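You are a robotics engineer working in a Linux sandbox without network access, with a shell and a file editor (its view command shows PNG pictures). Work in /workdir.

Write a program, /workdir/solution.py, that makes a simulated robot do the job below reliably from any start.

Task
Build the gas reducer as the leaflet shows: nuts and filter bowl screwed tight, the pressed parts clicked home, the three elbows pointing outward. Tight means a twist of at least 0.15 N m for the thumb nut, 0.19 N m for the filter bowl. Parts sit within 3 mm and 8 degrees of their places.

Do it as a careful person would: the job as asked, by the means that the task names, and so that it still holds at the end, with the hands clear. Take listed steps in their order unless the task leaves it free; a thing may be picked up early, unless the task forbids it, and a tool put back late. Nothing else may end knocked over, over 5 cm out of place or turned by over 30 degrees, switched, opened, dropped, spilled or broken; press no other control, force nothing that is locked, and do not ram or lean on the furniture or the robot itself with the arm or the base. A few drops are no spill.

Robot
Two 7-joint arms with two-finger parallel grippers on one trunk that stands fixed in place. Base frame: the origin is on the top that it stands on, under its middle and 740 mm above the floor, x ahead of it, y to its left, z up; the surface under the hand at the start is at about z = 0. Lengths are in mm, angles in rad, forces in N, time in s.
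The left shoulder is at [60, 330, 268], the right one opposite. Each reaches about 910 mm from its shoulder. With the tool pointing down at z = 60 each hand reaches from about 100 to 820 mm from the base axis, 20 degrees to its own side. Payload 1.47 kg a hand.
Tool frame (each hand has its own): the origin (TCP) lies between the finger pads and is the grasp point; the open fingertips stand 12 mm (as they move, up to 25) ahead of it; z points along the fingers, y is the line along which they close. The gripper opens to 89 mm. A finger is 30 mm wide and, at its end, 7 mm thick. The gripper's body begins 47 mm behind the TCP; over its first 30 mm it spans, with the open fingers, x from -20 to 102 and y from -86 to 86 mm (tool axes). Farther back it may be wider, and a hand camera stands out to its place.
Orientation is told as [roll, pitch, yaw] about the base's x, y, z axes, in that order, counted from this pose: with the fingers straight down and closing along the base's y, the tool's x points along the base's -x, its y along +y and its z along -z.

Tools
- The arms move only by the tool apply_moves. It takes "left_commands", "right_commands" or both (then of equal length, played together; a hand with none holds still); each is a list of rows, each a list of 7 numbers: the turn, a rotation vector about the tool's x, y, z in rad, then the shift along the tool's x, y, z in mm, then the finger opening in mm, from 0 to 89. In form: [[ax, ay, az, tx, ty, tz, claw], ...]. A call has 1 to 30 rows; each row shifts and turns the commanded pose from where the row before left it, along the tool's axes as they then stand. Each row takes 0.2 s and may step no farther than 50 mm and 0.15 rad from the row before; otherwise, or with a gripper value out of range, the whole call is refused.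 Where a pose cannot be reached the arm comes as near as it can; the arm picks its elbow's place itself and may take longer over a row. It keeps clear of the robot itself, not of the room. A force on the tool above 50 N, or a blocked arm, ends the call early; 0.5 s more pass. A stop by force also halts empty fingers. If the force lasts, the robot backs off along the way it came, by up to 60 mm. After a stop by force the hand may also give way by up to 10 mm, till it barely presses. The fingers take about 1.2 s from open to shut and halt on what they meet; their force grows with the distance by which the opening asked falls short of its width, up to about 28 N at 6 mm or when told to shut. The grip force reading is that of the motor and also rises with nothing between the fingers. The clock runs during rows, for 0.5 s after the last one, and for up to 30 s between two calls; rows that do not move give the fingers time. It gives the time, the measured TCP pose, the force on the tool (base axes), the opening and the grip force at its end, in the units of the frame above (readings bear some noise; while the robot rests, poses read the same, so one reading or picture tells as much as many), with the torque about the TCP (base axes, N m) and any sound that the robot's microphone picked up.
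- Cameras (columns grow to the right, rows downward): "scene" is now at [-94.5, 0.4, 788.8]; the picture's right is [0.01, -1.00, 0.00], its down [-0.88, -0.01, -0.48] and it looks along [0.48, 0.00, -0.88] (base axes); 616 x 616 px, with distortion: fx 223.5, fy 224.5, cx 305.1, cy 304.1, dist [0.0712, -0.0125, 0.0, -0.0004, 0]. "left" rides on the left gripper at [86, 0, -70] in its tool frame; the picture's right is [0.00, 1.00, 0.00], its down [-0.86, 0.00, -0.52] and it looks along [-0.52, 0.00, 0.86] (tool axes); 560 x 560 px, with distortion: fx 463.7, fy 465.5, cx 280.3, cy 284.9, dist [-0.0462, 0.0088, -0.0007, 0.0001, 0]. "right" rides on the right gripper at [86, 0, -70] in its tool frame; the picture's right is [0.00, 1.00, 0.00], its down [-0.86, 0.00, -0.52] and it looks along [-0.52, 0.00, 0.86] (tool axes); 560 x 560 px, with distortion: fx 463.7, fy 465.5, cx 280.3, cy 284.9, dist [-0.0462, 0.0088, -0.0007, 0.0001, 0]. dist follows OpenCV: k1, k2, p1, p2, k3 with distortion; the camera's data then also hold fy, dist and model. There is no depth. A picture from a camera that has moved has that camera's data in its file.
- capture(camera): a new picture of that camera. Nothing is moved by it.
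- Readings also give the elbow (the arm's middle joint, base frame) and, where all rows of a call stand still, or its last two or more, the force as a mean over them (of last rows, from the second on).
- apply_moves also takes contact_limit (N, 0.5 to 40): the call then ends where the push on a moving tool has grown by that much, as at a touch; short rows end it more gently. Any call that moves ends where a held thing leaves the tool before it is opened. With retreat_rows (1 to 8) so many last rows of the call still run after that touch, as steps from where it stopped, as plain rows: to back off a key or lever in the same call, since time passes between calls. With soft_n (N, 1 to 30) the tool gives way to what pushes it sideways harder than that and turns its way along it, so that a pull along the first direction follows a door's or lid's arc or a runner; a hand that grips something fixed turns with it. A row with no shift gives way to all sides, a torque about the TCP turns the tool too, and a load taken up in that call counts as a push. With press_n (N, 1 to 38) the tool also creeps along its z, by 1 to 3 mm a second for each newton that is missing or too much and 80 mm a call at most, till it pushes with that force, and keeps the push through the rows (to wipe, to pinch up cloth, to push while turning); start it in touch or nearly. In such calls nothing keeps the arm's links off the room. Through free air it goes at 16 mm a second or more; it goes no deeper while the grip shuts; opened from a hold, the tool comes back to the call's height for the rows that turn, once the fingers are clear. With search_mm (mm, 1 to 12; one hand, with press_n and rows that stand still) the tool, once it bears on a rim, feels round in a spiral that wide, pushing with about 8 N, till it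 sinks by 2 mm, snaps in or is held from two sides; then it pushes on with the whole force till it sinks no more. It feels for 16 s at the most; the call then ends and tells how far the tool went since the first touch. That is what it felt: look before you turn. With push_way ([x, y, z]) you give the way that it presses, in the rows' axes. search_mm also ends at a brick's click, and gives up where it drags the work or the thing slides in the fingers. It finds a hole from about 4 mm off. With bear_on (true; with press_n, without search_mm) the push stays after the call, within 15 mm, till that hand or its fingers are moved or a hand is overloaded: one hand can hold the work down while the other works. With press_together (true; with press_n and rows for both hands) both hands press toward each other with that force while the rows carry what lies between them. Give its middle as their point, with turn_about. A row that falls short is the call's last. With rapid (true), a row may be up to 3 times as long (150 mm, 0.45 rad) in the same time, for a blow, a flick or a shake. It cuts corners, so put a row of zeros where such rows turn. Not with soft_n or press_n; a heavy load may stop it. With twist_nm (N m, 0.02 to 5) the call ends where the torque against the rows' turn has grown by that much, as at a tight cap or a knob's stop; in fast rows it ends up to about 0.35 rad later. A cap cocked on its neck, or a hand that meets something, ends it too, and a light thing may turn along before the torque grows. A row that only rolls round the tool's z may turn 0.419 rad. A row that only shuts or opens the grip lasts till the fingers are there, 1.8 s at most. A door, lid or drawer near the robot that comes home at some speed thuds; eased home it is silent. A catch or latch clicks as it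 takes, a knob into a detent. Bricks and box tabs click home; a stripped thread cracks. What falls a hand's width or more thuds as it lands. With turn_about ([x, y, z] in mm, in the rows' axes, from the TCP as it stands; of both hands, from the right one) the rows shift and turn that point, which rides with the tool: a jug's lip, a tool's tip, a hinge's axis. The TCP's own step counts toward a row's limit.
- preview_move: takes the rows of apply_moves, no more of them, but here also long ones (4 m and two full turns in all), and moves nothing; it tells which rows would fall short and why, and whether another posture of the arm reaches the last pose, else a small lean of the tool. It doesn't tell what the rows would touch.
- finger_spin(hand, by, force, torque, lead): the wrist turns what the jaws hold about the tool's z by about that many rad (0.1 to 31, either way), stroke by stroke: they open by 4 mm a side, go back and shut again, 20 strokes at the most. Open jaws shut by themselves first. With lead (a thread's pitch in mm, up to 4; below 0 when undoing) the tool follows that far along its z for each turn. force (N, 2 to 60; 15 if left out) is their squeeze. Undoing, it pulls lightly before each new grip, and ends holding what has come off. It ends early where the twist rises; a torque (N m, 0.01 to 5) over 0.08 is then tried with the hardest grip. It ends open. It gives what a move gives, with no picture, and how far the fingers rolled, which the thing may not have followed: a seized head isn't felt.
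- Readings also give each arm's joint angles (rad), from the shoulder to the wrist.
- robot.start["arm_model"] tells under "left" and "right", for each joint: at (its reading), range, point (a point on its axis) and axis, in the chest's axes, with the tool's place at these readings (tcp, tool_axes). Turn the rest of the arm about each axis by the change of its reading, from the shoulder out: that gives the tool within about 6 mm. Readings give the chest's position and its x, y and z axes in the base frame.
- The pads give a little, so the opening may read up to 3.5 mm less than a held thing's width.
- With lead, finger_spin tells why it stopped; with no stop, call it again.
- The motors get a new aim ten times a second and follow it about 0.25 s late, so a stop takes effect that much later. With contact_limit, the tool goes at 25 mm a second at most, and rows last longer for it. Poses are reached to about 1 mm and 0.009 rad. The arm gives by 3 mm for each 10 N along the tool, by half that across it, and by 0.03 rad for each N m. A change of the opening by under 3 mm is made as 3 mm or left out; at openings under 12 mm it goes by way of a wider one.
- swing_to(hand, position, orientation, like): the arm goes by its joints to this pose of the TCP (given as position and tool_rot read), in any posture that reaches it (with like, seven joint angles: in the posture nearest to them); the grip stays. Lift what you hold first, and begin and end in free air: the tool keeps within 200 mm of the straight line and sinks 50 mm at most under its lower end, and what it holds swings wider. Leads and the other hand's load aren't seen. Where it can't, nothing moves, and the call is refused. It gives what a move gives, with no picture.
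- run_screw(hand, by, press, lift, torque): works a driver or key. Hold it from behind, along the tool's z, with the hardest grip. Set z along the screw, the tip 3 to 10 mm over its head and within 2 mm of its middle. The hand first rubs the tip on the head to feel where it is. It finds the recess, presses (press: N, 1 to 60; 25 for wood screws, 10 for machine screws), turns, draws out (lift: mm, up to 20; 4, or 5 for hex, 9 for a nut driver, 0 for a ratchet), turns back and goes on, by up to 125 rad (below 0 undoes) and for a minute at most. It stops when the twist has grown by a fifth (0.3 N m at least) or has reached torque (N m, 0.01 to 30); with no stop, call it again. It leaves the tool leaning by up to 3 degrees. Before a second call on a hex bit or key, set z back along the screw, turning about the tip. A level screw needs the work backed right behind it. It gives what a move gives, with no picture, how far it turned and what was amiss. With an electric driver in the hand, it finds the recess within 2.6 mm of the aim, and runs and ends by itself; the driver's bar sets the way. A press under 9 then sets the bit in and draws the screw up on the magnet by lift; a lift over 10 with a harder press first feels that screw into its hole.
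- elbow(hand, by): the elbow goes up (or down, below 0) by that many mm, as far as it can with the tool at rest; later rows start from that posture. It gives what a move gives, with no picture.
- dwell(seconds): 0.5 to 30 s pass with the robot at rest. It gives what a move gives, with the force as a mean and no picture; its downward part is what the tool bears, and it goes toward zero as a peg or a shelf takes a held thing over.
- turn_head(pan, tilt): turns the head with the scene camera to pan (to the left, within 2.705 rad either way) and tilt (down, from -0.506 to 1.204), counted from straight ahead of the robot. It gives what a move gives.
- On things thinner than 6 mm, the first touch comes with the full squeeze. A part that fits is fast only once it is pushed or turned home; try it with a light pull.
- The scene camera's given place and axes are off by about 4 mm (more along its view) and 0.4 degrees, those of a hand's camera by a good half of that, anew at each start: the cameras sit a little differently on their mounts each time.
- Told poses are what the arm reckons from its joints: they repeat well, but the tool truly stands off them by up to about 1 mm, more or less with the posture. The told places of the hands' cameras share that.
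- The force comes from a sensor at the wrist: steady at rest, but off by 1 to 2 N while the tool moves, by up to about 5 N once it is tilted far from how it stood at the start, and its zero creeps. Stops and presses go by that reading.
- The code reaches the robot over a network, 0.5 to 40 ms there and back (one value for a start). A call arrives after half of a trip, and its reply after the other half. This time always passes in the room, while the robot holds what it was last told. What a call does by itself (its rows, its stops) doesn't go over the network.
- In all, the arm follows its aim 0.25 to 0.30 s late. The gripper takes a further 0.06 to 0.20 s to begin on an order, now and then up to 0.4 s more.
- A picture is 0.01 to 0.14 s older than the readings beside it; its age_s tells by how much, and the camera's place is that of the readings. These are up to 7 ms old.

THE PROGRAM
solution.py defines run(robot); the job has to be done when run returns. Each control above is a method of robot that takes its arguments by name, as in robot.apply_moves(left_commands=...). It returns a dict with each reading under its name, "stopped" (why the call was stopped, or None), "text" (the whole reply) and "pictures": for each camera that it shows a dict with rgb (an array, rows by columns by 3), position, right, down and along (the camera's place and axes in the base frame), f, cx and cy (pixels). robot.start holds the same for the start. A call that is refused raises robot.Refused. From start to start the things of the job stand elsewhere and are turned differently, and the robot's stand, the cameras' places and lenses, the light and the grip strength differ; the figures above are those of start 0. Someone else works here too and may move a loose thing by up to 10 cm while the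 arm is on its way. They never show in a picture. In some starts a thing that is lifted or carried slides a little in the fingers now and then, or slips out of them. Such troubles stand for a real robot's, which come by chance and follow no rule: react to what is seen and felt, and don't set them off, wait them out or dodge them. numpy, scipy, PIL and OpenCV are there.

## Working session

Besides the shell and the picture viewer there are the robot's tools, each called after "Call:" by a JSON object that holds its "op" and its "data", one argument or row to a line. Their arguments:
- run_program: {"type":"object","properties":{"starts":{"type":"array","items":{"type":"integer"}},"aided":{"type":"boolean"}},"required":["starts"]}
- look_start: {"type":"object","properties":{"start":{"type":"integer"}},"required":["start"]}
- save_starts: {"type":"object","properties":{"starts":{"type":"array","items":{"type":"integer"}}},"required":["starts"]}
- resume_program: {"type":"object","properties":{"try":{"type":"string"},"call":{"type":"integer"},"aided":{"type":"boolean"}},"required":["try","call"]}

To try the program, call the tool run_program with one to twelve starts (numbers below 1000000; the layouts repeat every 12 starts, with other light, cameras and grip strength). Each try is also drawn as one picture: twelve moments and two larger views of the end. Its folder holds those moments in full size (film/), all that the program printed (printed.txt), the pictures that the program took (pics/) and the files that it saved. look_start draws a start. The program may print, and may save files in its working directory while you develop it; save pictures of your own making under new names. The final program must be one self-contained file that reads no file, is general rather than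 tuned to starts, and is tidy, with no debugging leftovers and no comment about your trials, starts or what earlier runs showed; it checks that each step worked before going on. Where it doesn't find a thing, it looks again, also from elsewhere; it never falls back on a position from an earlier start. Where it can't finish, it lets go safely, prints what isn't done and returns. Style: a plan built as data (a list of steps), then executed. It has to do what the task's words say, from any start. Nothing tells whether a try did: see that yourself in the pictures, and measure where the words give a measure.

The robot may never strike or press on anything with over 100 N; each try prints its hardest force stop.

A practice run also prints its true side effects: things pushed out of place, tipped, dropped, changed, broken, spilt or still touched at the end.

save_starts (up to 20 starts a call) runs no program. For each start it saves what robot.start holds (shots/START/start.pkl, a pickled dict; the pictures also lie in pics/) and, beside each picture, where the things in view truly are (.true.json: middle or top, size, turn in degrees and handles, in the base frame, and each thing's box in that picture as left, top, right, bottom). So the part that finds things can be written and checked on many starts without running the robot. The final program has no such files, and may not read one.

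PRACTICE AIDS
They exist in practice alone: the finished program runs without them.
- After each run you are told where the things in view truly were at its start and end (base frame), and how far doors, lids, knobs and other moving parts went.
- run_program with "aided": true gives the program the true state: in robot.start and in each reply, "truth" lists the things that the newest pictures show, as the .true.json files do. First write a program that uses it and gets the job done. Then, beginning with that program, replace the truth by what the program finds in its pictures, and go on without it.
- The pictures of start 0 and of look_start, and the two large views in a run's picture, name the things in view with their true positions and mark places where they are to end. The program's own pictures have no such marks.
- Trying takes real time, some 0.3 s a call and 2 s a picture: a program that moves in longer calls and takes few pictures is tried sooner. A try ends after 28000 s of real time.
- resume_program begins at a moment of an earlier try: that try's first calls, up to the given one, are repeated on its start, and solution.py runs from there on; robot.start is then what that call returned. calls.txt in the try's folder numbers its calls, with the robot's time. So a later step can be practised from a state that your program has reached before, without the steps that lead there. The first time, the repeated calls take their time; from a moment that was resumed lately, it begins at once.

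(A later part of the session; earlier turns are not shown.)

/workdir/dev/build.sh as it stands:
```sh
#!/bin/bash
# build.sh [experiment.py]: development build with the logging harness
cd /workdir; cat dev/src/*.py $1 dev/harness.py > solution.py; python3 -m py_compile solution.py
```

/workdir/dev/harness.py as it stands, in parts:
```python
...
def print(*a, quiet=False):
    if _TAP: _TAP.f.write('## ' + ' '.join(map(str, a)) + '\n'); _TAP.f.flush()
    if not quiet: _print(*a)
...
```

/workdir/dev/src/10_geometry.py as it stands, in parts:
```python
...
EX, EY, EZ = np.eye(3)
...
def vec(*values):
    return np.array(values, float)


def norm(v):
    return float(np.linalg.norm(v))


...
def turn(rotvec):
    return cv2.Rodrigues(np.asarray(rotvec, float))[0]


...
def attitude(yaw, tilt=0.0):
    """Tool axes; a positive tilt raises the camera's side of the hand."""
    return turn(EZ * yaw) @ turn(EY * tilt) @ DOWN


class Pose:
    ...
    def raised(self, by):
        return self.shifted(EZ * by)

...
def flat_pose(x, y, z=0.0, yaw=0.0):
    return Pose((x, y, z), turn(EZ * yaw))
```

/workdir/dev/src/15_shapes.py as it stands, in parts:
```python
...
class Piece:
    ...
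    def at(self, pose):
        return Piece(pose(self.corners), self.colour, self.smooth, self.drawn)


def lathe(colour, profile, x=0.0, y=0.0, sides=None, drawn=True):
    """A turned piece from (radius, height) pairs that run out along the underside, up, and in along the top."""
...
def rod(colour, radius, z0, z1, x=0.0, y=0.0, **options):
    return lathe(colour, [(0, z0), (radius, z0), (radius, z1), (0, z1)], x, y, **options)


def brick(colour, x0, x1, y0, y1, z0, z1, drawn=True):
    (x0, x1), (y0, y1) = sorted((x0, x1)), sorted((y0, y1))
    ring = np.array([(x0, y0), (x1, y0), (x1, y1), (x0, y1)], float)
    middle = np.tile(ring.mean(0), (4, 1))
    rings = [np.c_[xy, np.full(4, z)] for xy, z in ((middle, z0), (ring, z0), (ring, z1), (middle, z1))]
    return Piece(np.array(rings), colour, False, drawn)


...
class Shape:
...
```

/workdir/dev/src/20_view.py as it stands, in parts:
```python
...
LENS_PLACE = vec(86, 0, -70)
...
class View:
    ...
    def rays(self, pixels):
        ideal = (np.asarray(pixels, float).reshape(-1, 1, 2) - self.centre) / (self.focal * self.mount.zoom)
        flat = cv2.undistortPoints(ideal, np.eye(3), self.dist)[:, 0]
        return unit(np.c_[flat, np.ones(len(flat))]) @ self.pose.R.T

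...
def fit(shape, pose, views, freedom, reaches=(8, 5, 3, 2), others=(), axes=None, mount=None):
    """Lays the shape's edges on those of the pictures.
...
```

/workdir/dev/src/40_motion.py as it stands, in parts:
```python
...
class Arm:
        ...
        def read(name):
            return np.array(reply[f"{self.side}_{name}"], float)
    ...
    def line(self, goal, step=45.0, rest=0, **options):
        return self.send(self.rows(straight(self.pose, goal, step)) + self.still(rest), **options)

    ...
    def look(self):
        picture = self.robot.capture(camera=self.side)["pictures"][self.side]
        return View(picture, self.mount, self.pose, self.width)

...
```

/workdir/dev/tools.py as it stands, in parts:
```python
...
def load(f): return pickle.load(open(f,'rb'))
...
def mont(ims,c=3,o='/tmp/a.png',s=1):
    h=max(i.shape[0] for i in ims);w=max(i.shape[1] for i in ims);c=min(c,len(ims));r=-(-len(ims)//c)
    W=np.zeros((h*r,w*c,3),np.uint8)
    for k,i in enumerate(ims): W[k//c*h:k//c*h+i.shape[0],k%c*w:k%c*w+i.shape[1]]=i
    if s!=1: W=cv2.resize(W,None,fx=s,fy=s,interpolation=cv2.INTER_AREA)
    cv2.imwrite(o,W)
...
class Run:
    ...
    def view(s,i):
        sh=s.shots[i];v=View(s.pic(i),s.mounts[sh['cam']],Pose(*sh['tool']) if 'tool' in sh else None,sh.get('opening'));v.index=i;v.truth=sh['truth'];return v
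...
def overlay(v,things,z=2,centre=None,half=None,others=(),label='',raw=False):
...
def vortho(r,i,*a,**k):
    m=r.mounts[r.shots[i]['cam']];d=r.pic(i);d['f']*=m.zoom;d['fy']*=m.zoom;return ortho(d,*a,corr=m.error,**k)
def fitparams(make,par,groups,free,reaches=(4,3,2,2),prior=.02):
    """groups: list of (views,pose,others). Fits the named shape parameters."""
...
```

View /tmp/a.png

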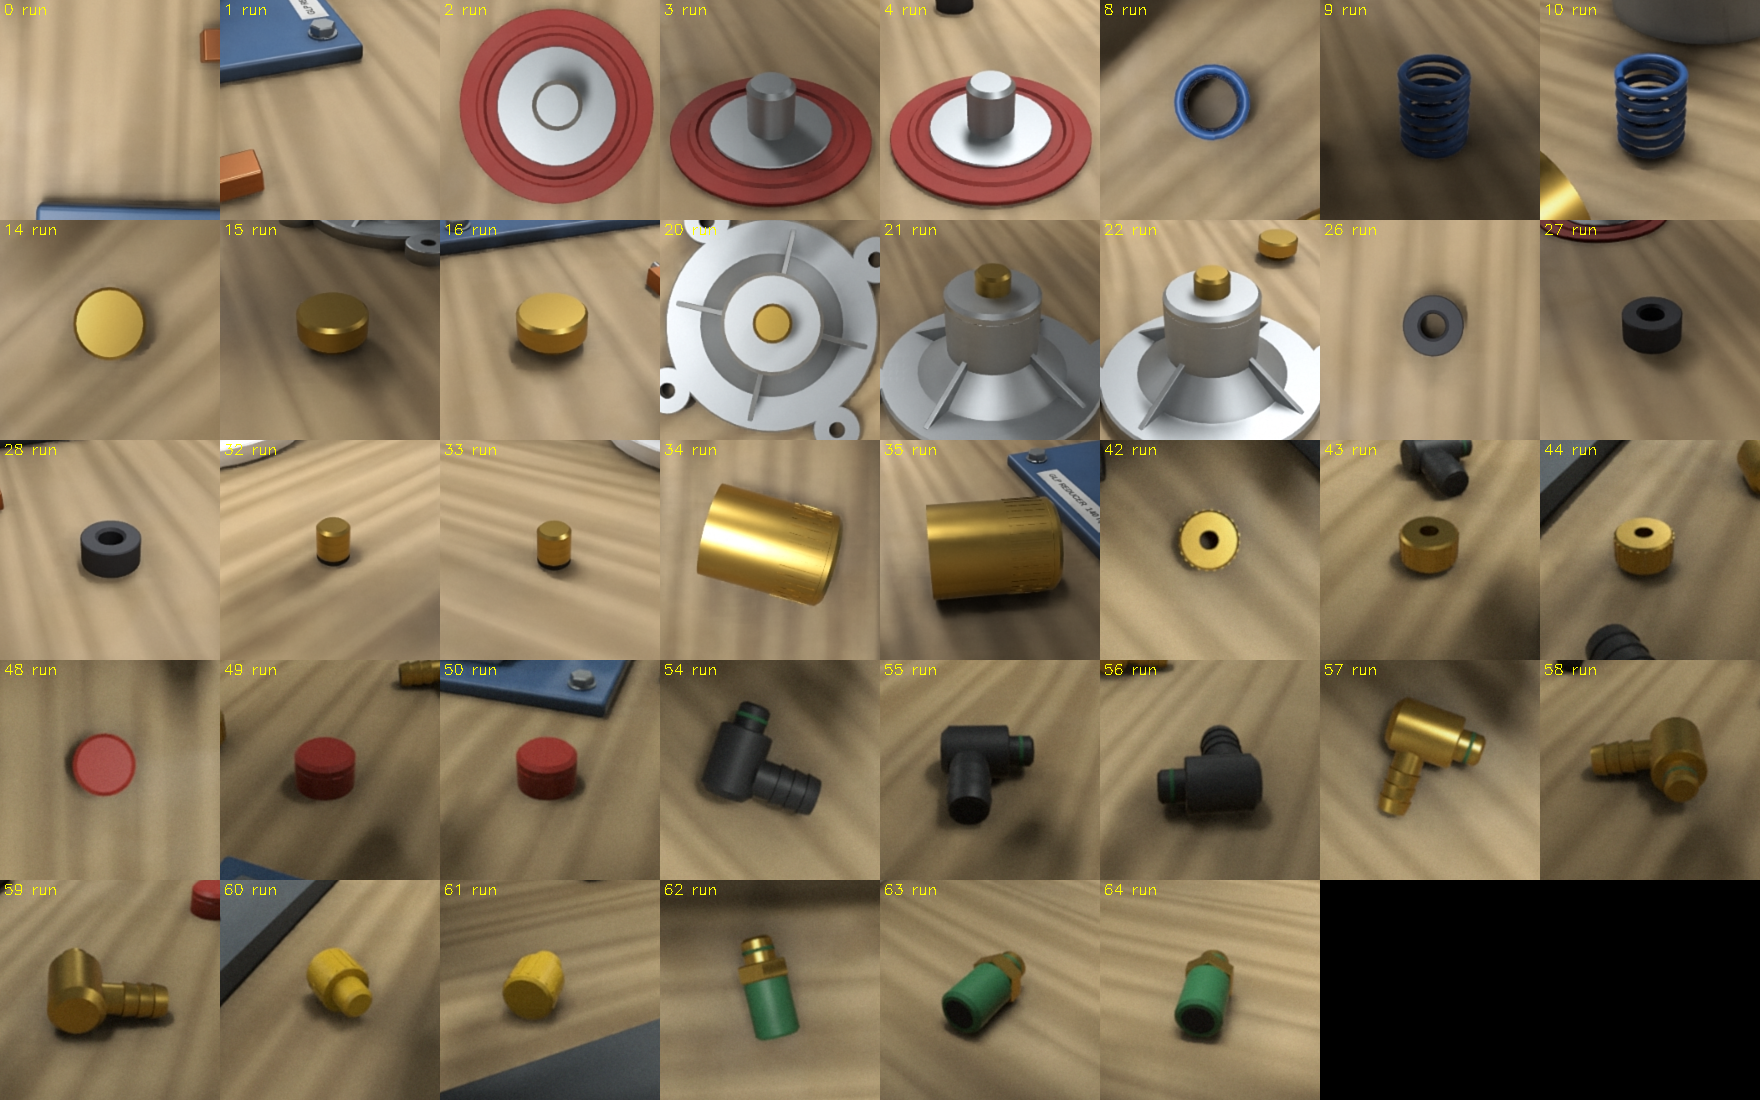

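View /tmp/b.png

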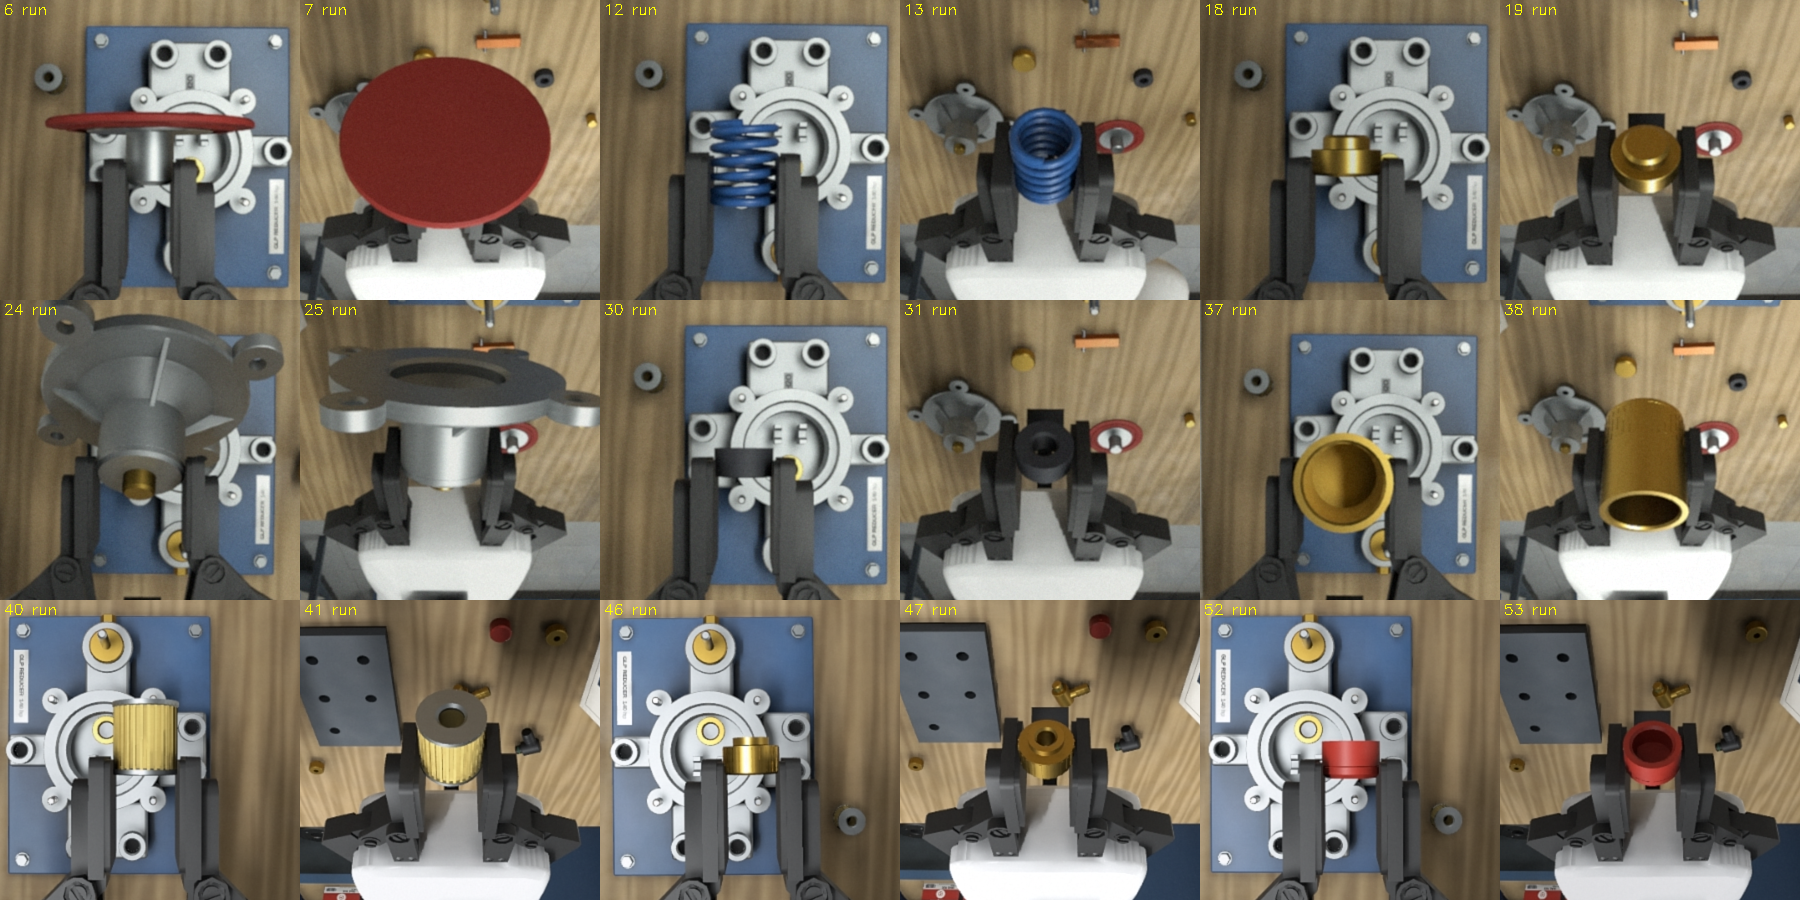

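View /tmp/c.png

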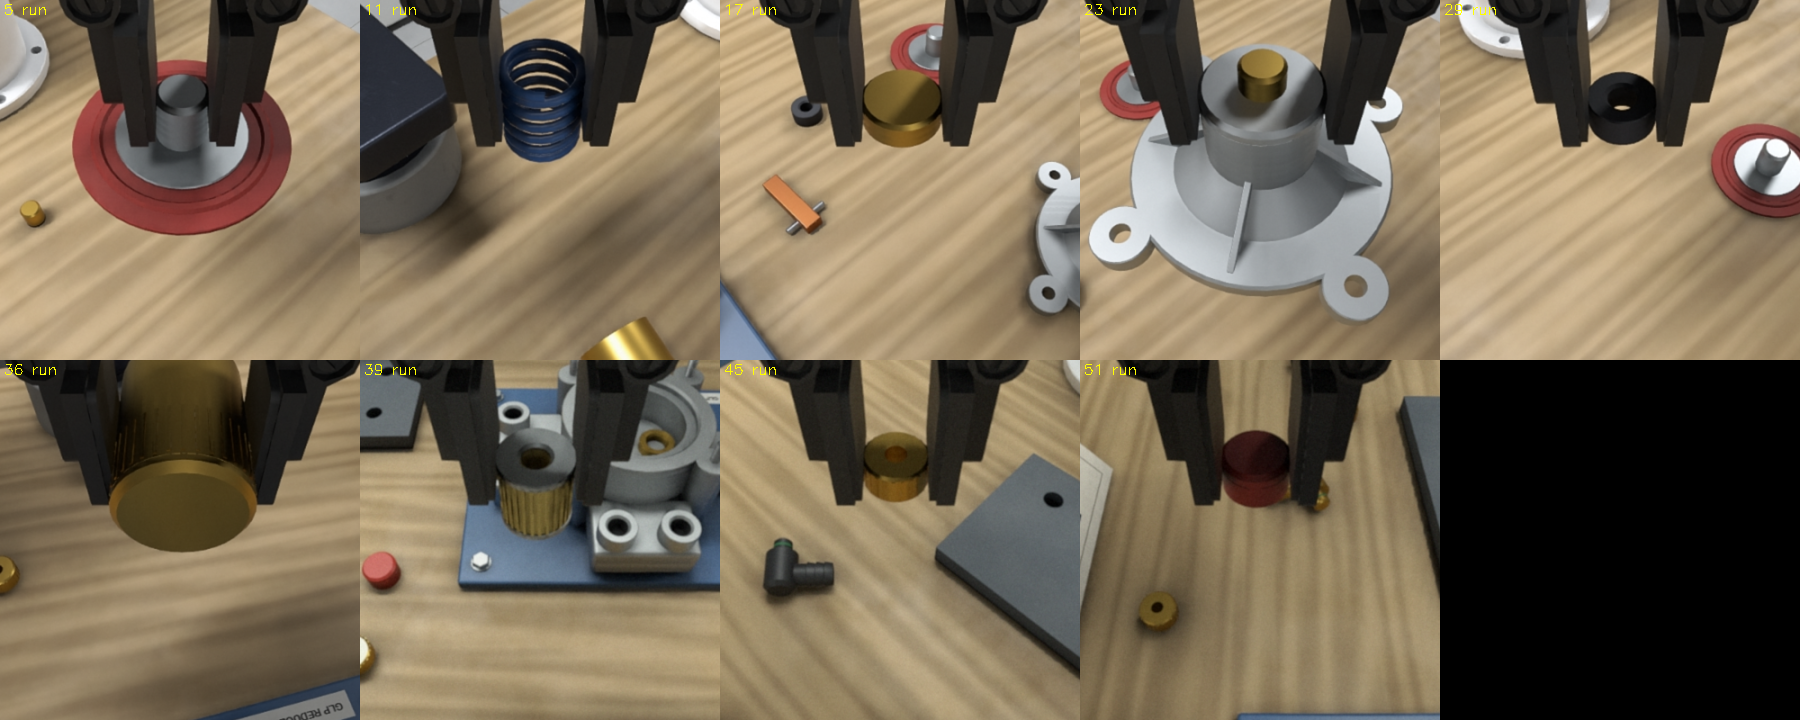

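```bash
cd /workdir && cat >> dev/tools.py <<'EOF'
def cal0(r):
    B,M=load('/workdir/dev/cal0z.pkl')
    for h in M: r.mounts[h].error=Pose(*M[h][:2]);r.mounts[h].zoom=M[h][2]
    return r
EOF
cat > /tmp/t.py <<'EOF'
exec(open('/workdir/dev/tools.py').read())
r=cal0(Run(5));I=load(r.dir+'/idx.pkl');ims=[]
for k in('diaphragm','spring','seat','element','nut','cap'):
    H=Pose(*I[k]['holder'][:2]);z=I[k]['grasp'][0][2]
    ims.append(vortho(r,I[k]['show'][0],H((0,0,z)),H.R[:,1],-H.axis,(-20,20),(-5,35),9,5,label=k,gamma=.7))
for k,i,ang in(('water',54,23),('gas',57,23),('sensor',62,100),('bung',60,137)):
    t=I[k]['truth'];print(t);a=np.radians(ang)
    ims.append(vortho(r,i,np.array(t['centre']),vec(np.cos(a),np.sin(a),0),vec(-np.sin(a),np.cos(a),0),(-22.5,22.5),(-22.5,22.5),8,5,label=k,gamma=.7))
mont(ims,5);print(I['pin']['truth'])
EOF
python3 /tmp/t.py
```

```text
{'name': 'water elbow', 'centre': [475.0, -340.0, 9.0], 'size': [40.0, 19.0, 33.0], 'yaw': 113.0, 'tilt': 90, 'foot_top_z': [-2.0, 20.0]}
{'name': 'gas elbow', 'centre': [402.0, -248.0, 8.0], 'size': [19.0, 40.0, 33.0], 'yaw': 23.0, 'tilt': 90, 'foot_top_z': [-4.0, 20.0]}Traceback (most recent call last):
  File "/tmp/t.py", line 7, in <module>
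    t=I[k]['truth'];print(t);a=np.radians(ang)
      ~~~~^^^^^^^^^
KeyError: 'truth'
```

View /tmp/a.png

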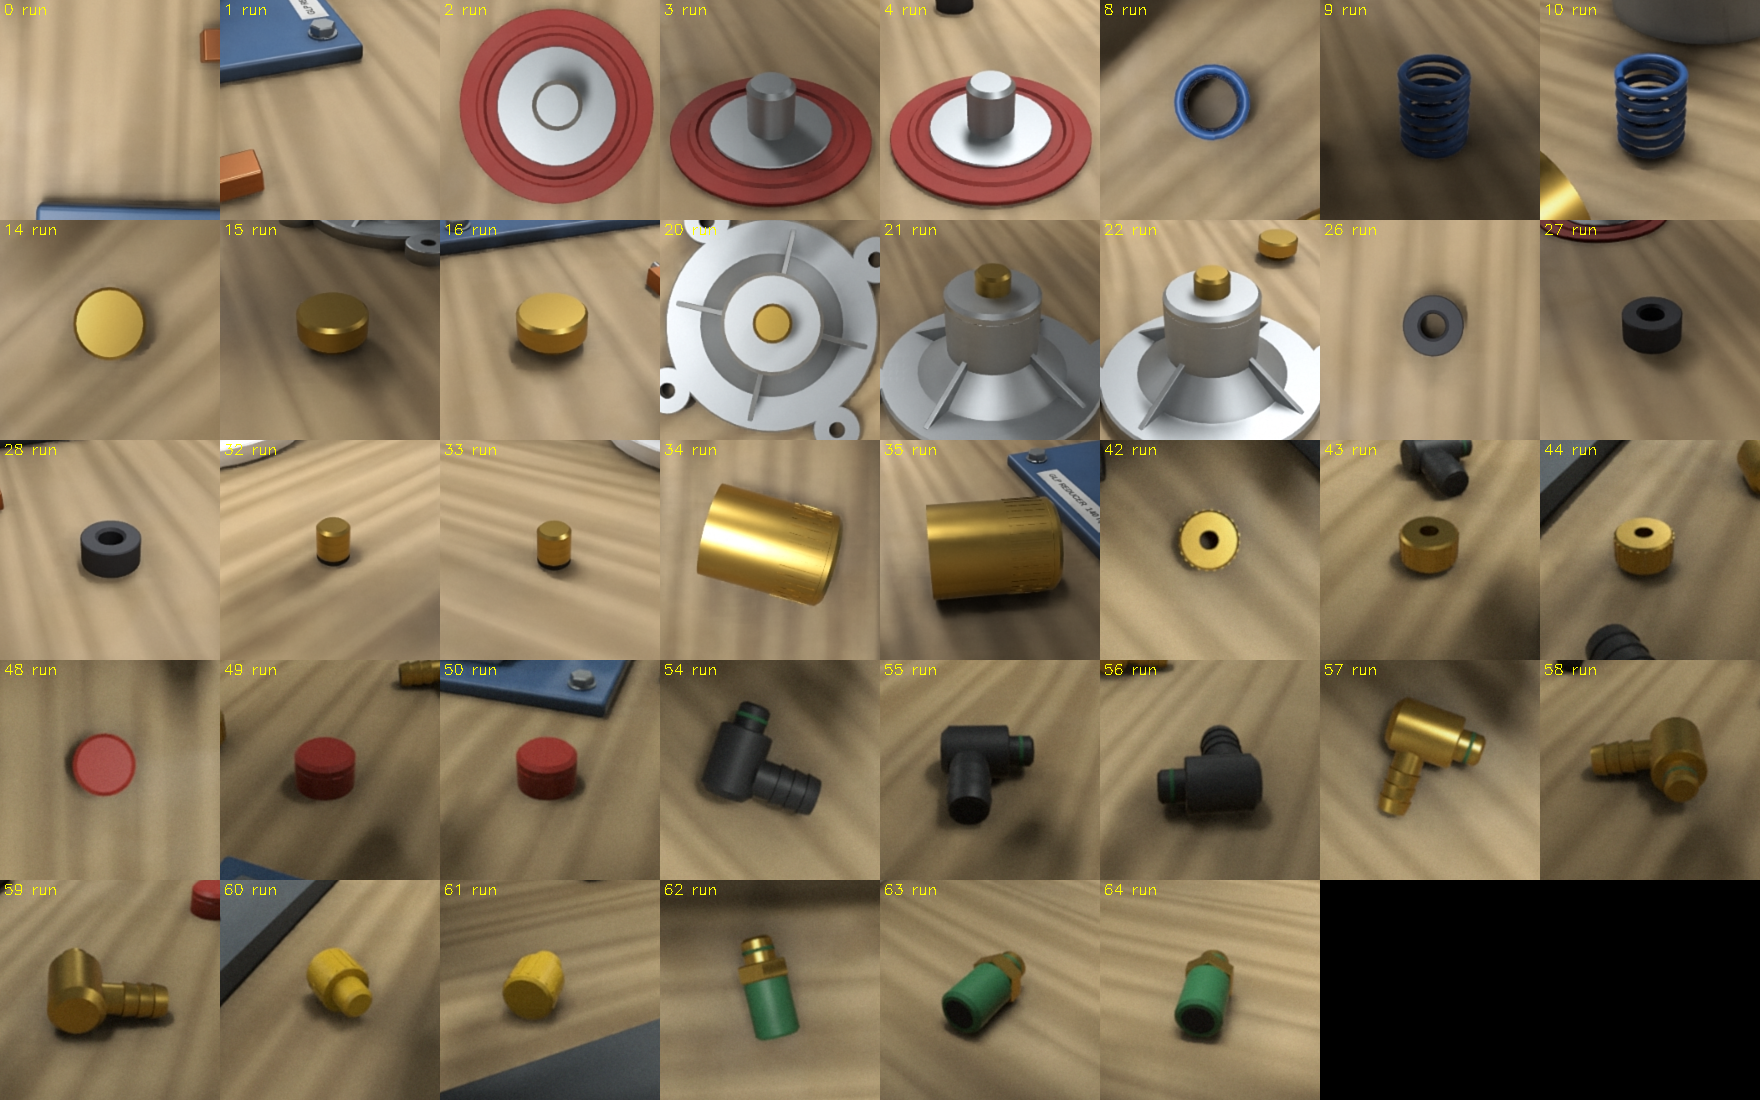

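```bash
cd /workdir && sed -i "s/t=I\[k\]\['truth'\];print(t)/t=I[k].get('truth') or dict(centre={'sensor':[70,-160,8],'bung':[173,-234,9]}[k])/; s/;print(I\['pin'\]\['truth'\])//" /tmp/t.py && python3 /tmp/t.py && cat shots/*/pics/*.true.json | python3 -c "
import sys,re
s=sys.stdin.read()
for n in('valve pin','temperature sensor','inlet bung'): print(re.search('{\"name\": \"'+n+'[^}]*}',s).group(0))"
```

```text
{"name": "valve pin", "centre": [366.0, 371.0, 7.0], "size": [12.0, 12.0, 14.0], "yaw": -64.0, "tilt": 0, "foot_top_z": [0.0, 15.0], "box": [401, 115, 421, 135]}
{"name": "temperature sensor", "centre": [125.0, -89.0, 8.0], "size": [19.0, 16.0, 35.0], "yaw": 155.0, "tilt": 91, "foot_top_z": [0.0, 17.0]}
{"name": "inlet bung", "centre": [216.0, 124.0, 9.0], "size": [18.0, 18.0, 24.0], "yaw": 121.0, "tilt": 90, "foot_top_z": [0.0, 18.0]}
```

View /tmp/a.png

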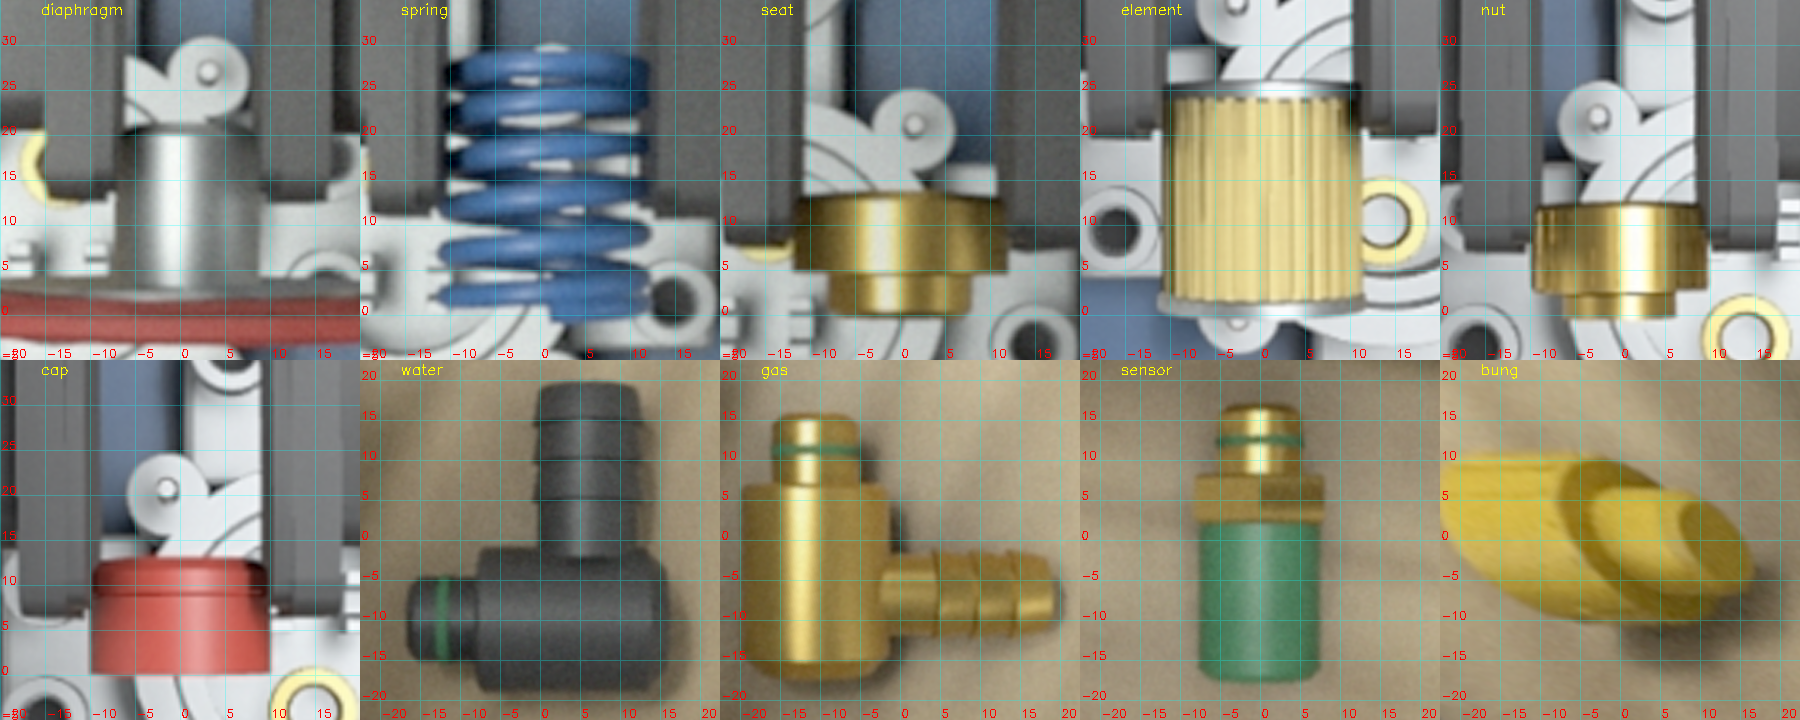

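```bash
cd /workdir && cat > dev/fitparts.py <<'EOF'
exec(open('/workdir/dev/tools.py').read())
r=cal0(Run(5));I=load(r.dir+'/idx.pkl');r4=cal0(Run(4))
X=Pose(R=turn(EY*np.pi/2))
def stem(c): return lathe(c,[(0,0),(4.3,0),(5.4,1.1),(5.4,9)])
def top(c,r,z0,z1,ch): return lathe(c,[(0,z0),(r,z0),(r,z1-ch),(r-ch,z1),(0,z1)])
def ring(c,ri,ro,z0,z1,x=0,y=0): return lathe(c,[(ri,z0+.3),(ri,z0),(ro,z0),(ro,z1),(ri,z1),(ri,z0+.3)],x,y)
def elbow(r,h,bz,bl,br,ch): return Shape(stem('x'),top('x',r,9,h,ch),top('x',br,6,bl,.8).at(X.raised(bz)))
def cover(fr,fz,lr,lx,hr,cr,tr,cz,tz,sr,sz,lz): return Shape(lathe('g',[(20,0),(fr,0),(fr,fz),(cr,fz),(tr,cz),(tr,tz-1),(tr-1,tz),(0,tz)]),top('b',sr,tz,sz,1),*[ring('g',hr,lr,0,lz,a*lx,b*lx) for a in(-1,1) for b in(-1,1)])
def lying(x,y,yaw,r,mid,roll=0): return flat_pose(x,y,r,np.radians(yaw))@X@Pose(R=turn(EZ*roll))@Pose(-np.array(mid))
M={
'pin':(lambda r,h,b,ch:Shape(rod('k',r,0,b),top('b',r,b,h,ch)),dict(r=5.85,h=14.3,b=2,ch=.8),flat_pose(210,298)),
'diaphragm':(lambda r,h,r2,h2,r3,h3,ch:Shape(rod('r',r,0,h),rod('g',r2,h,h2),top('g',r3,h2,h3,ch)),dict(r=35.7,h=2.5,r2=21.5,h2=4,r3=8.3,h3=22,ch=1.4),flat_pose(293,343)),
'spring':(lambda r,ri,h:Shape(lathe('b',[(ri+1,0),(r-1,0),(r,1),(r,h-1),(r-1,h),(ri+1,h),(ri,h-1),(ri,1),(ri+1,0)])),dict(r=12.2,ri=9,h=29.5),flat_pose(122,28)),
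'seat':(lambda r,h,b,ch:Shape(rod('b',7.8,0,b),top('b',r,b,h,ch)),dict(r=12.5,h=14,b=5,ch=1),flat_pose(405,202)),
'cover':(cover,dict(fr=43,fz=5,lr=10,lx=38,hr=3.6,cr=28,tr=16.5,cz=20,tz=44,sr=6,sz=53,lz=5),flat_pose(482,302,0,np.radians(124))),
'magnet':(lambda r,ri,h:Shape(ring('k',ri,r,0,h)),dict(r=10.4,ri=4.6,h=10),flat_pose(277,230)),
'element':(lambda r,ri,h,c:Shape(ring('k',ri,r,0,c),ring('k',ri,r,h-c,h),lathe('b',[(r-.3,c),(r-.3,h-c)])),dict(r=11.8,ri=4.6,h=26,c=2),flat_pose(466,-63)),
'nut':(lambda r,ri,h,b:Shape(rod('b',6.2,0,b),ring('k',ri,r,b,h)),dict(r=10,ri=3.2,h=13,b=3),flat_pose(363,-329)),
'cap':(lambda r,h,ch:Shape(top('r',r,0,h,ch)),dict(r=10.4,h=13,ch=1.2),flat_pose(427,-161)),
'bowl':(lambda r,h,ch:Shape(top('r',r,0,h,ch)),dict(r=18.8,h=50,ch=2.2),lying(202,18,-14,18.8,(0,0,25))),
'water':(elbow,dict(r=9.2,h=33,bz=23,bl=30.5,br=6.7,ch=2),lying(475,-340,23,8.3,(10.7,0,16.5),np.pi/2-.09)),
'gas':(elbow,dict(r=9.2,h=33,bz=23,bl=30.5,br=5.2,ch=2),lying(402,-248,-67,7.7,(10.7,0,16.5),np.pi/2-.15)),
'bung':(lambda r,h,ch,b:Shape(stem('y'),top('y',r,b,h,ch)),dict(r=8.8,h=24,ch=1,b=9),lying(173,-234,-43,9,(0,0,12))),
'sensor':(lambda R,z,r,h,ch:Shape(stem('y'),rod('b',R,9,z),top('y',r,z,h,ch)),dict(R=8.6,z=14.5,r=7.6,h=35,ch=1.2),lying(70,-160,-80,8,(0,0,17.5))),
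'lever':(lambda a,b,w,h,ar,al,az:Shape(brick('o',-a,b,-w,w,0,h),rod('g',ar,-al,al).at(Pose((0,0,az),turn(EX*np.pi/2)))),dict(a=8,b=36,w=5.5,h=8,ar=2,al=14,az=4),flat_pose(345,180.7,0,np.pi+.05)),
}
ims=[]
for k,(make,par,pose) in M.items():
    V=[r.view(i) for i in I[k]['table']]
    if k=='element': V=[r4.view(i) for i in(1,2,5,6,8,9)]
    if k=='lever': V=[r4.view(i) for i in(0,2,4)];pose=flat_pose(293,156,0,np.pi)
    lie=k in('bowl','water','gas','bung','sensor')
    for re in((12,8,5),(5,3),(3,2),(2,2)):
        f=fit(make(**par),pose,V,(4,4,.3,.03*lie,.03*lie,.1*(lie or k in('cover','lever'))),re);pose=f.pose
        par=fitparams(make,par,[(V,pose,())],[p for p in par if p!='ch' or re[0]<3],re[-2:])
    print(k,par,round(f.score,2),pose(make(**par).middle),pose.R[2])
    sh=make(**par);half=int(sh.radius*1.15*464/norm(V[1].pose.p-pose.p)) if k!='lever' else 50
    ims.append(overlay(V[1 if k!='lever' else 2],[(sh,pose)],170/half,pose(sh.middle),half,label=k))
mont(ims,5)
EOF
python3 dev/fitparts.py
```

```text
pin {'r': 5.66, 'h': 14.39, 'b': 1.46, 'ch': 0.95} 0.84 [208.91 298.06   6.17] [0. 0. 1.]
diaphragm {'r': 34.98, 'h': 1.75, 'r2': 21.18, 'h2': 4.35, 'r3': 8.08, 'h3': 22.04, 'ch': 1.43} 0.67 [293.4  342.9    9.88] [0. 0. 1.]
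spring {'r': 11.51, 'ri': 9.41, 'h': 28.93} 0.65 [122.22  28.2   14.43] [0. 0. 1.]
seat {'r': 12.0, 'h': 13.5, 'b': 4.92, 'ch': 0.96} 0.75 [405.11 201.9    6.01] [0. 0. 1.]
cover {'fr': 45.69, 'fz': 5.75, 'lr': 10.05, 'lx': 37.82, 'hr': 3.24, 'cr': 30.91, 'tr': 18.22, 'cz': 16.34, 'tz': 42.58, 'sr': 6.59, 'sz': 50.2, 'lz': 5.57} 0.69 [482.16 302.75  26.12] [0. 0. 1.]
magnet {'r': 10.04, 'ri': 4.24, 'h': 9.29} 0.88 [277.21 229.87   4.24] [0. 0. 1.]
element {'r': 11.46, 'ri': 4.17, 'h': 25.4, 'c': 0.62} 0.79 [462.72 -60.29  13.47] [0. 0. 1.]
nut {'r': 9.15, 'ri': 2.74, 'h': 12.69, 'b': 2.36} 0.78 [ 362.27 -330.      6.04] [0. 0. 1.]
cap {'r': 9.95, 'h': 12.78, 'ch': 1.17} 0.74 [ 427.4  -161.36    6.06] [0. 0. 1.]
bowl {'r': 18.5, 'h': 48.67, 'ch': 1.84} 0.79 [202.63  18.48  17.77] [-1.   -0.01  0.  ]
water {'r': 8.89, 'h': 33.24, 'bz': 22.8, 'bl': 28.63, 'br': 6.73, 'ch': 2.18} 0.6 [ 475.21 -339.84    8.5 ] [-0.09  1.    0.  ]
gas {'r': 8.99, 'h': 32.77, 'bz': 23.01, 'bl': 29.01, 'br': 5.24, 'ch': 2.18} 0.66 [ 401.66 -248.25    7.8 ] [-0.12  0.99  0.01]
bung {'r': 8.63, 'h': 23.98, 'ch': 1.04, 'b': 8.6} 0.68 [ 172.62 -233.3     9.02] [-1.    0.01 -0.01]
sensor {'R': 8.13, 'z': 14.79, 'r': 7.56, 'h': 34.4, 'ch': 1.16} 0.17 [  69.29 -161.46    7.93] [-1.    0.    0.01]
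lever {'a': 7.52, 'b': 34.19, 'w': 5.21, 'h': 7.4, 'ar': 0.0, 'al': 13.3, 'az': 4.71} 0.8 [280.77 151.88   3.3 ] [0. 0. 1.]
```

View /tmp/a.png

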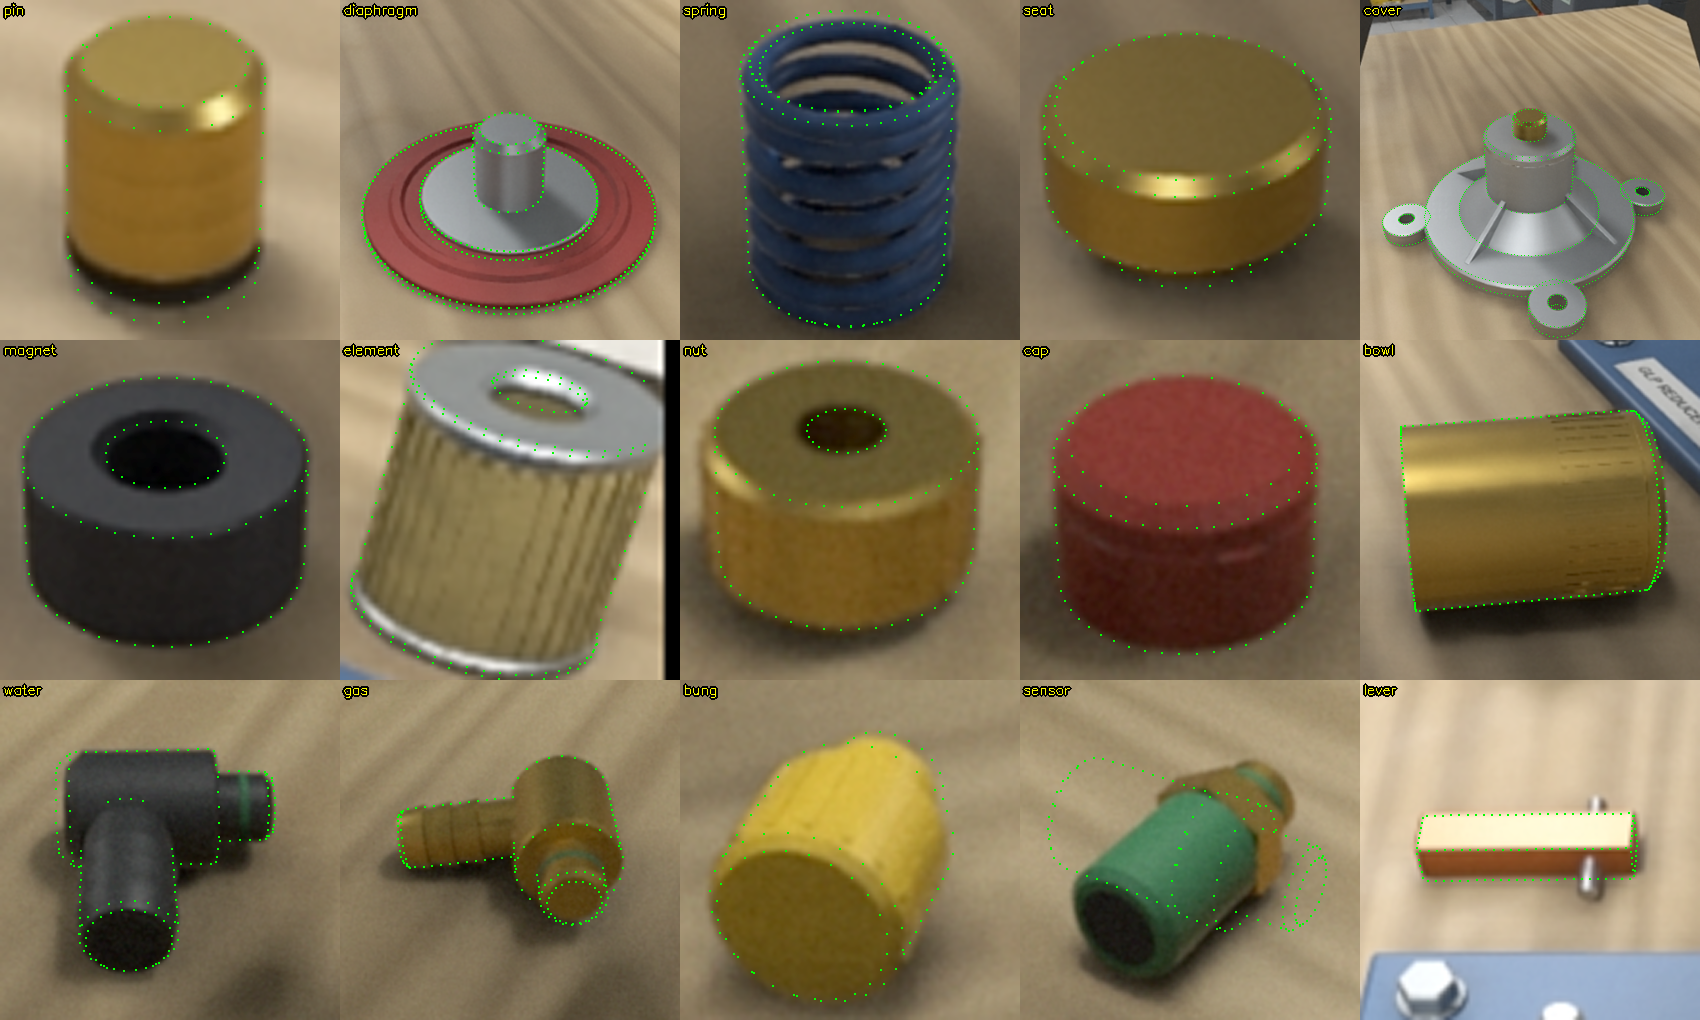

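```bash
cd /workdir && cat > dev/e3.py <<'EOF'
def run(robot):
    for h in ('left','right'):
        a=Arm(robot,h);c=a.pose(LENS_PLACE)+vec(-30,a.sign*40,40)
        for yaw,tilt in ((0,-.6),(.4,-.6),(.4,-.95),(0,-.95),(-.25,-.75)):
            R=attitude(a.sign*yaw,tilt);a.line(Pose(c-R@LENS_PLACE,R),rest=4);a.look()
EOF
dev/build.sh dev/e3.py
cat > /tmp/t.py <<'EOF'
exec(open('/workdir/dev/tools.py').read())
from scipy.optimize import least_squares
for n in (6,7,8):
  r=Run(n)
  for o in(0,5):
    V=[r.view(o+i) for i in range(5)];s=cv2.SIFT_create(enable_precise_upscale=True);F=[s.detectAndCompute(v.rgb,None) for v in V];P=[]
    for i,j in itertools.combinations(range(5),2):
        m=[a for a,b in cv2.BFMatcher().knnMatch(F[i][1],F[j][1],k=2) if a.distance<.7*b.distance]
        a=np.array([F[i][0][x.queryIdx].pt for x in m]);b=np.array([F[j][0][x.trainIdx].pt for x in m])
        ok=(np.linalg.norm(V[i].rays(a)-V[j].rays(b),axis=1)<.03)&(V[i].rays(a)[:,2]>-.4)
        if ok.sum()>3:P.append((i,j,a[ok],b[ok]))
    f0,c0,d0=V[0].focal.copy(),V[0].centre.copy(),V[0].dist.copy()
    def res(x):
        V[0].mount.error=Pose(R=turn(x[:3]/1000))
        for v in V: v.focal=f0+x[3:5];v.centre=c0+x[5:7];v.dist=d0+[x[7]/1000,0,0,0,0]
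        return np.concatenate([(V[i].rays(a)-V[j].rays(b)).ravel() for i,j,a,b in P])*464
    for k in(3,8):
        q=least_squares(lambda x:res(np.r_[x,np.zeros(8-k)]),np.zeros(k),loss='cauchy',f_scale=.4,diff_step=1e-4);print(n,o,q.x,len(q.fun)//3,np.median(abs(q.fun)).round(3))
EOF
```

```text
(no output)
```

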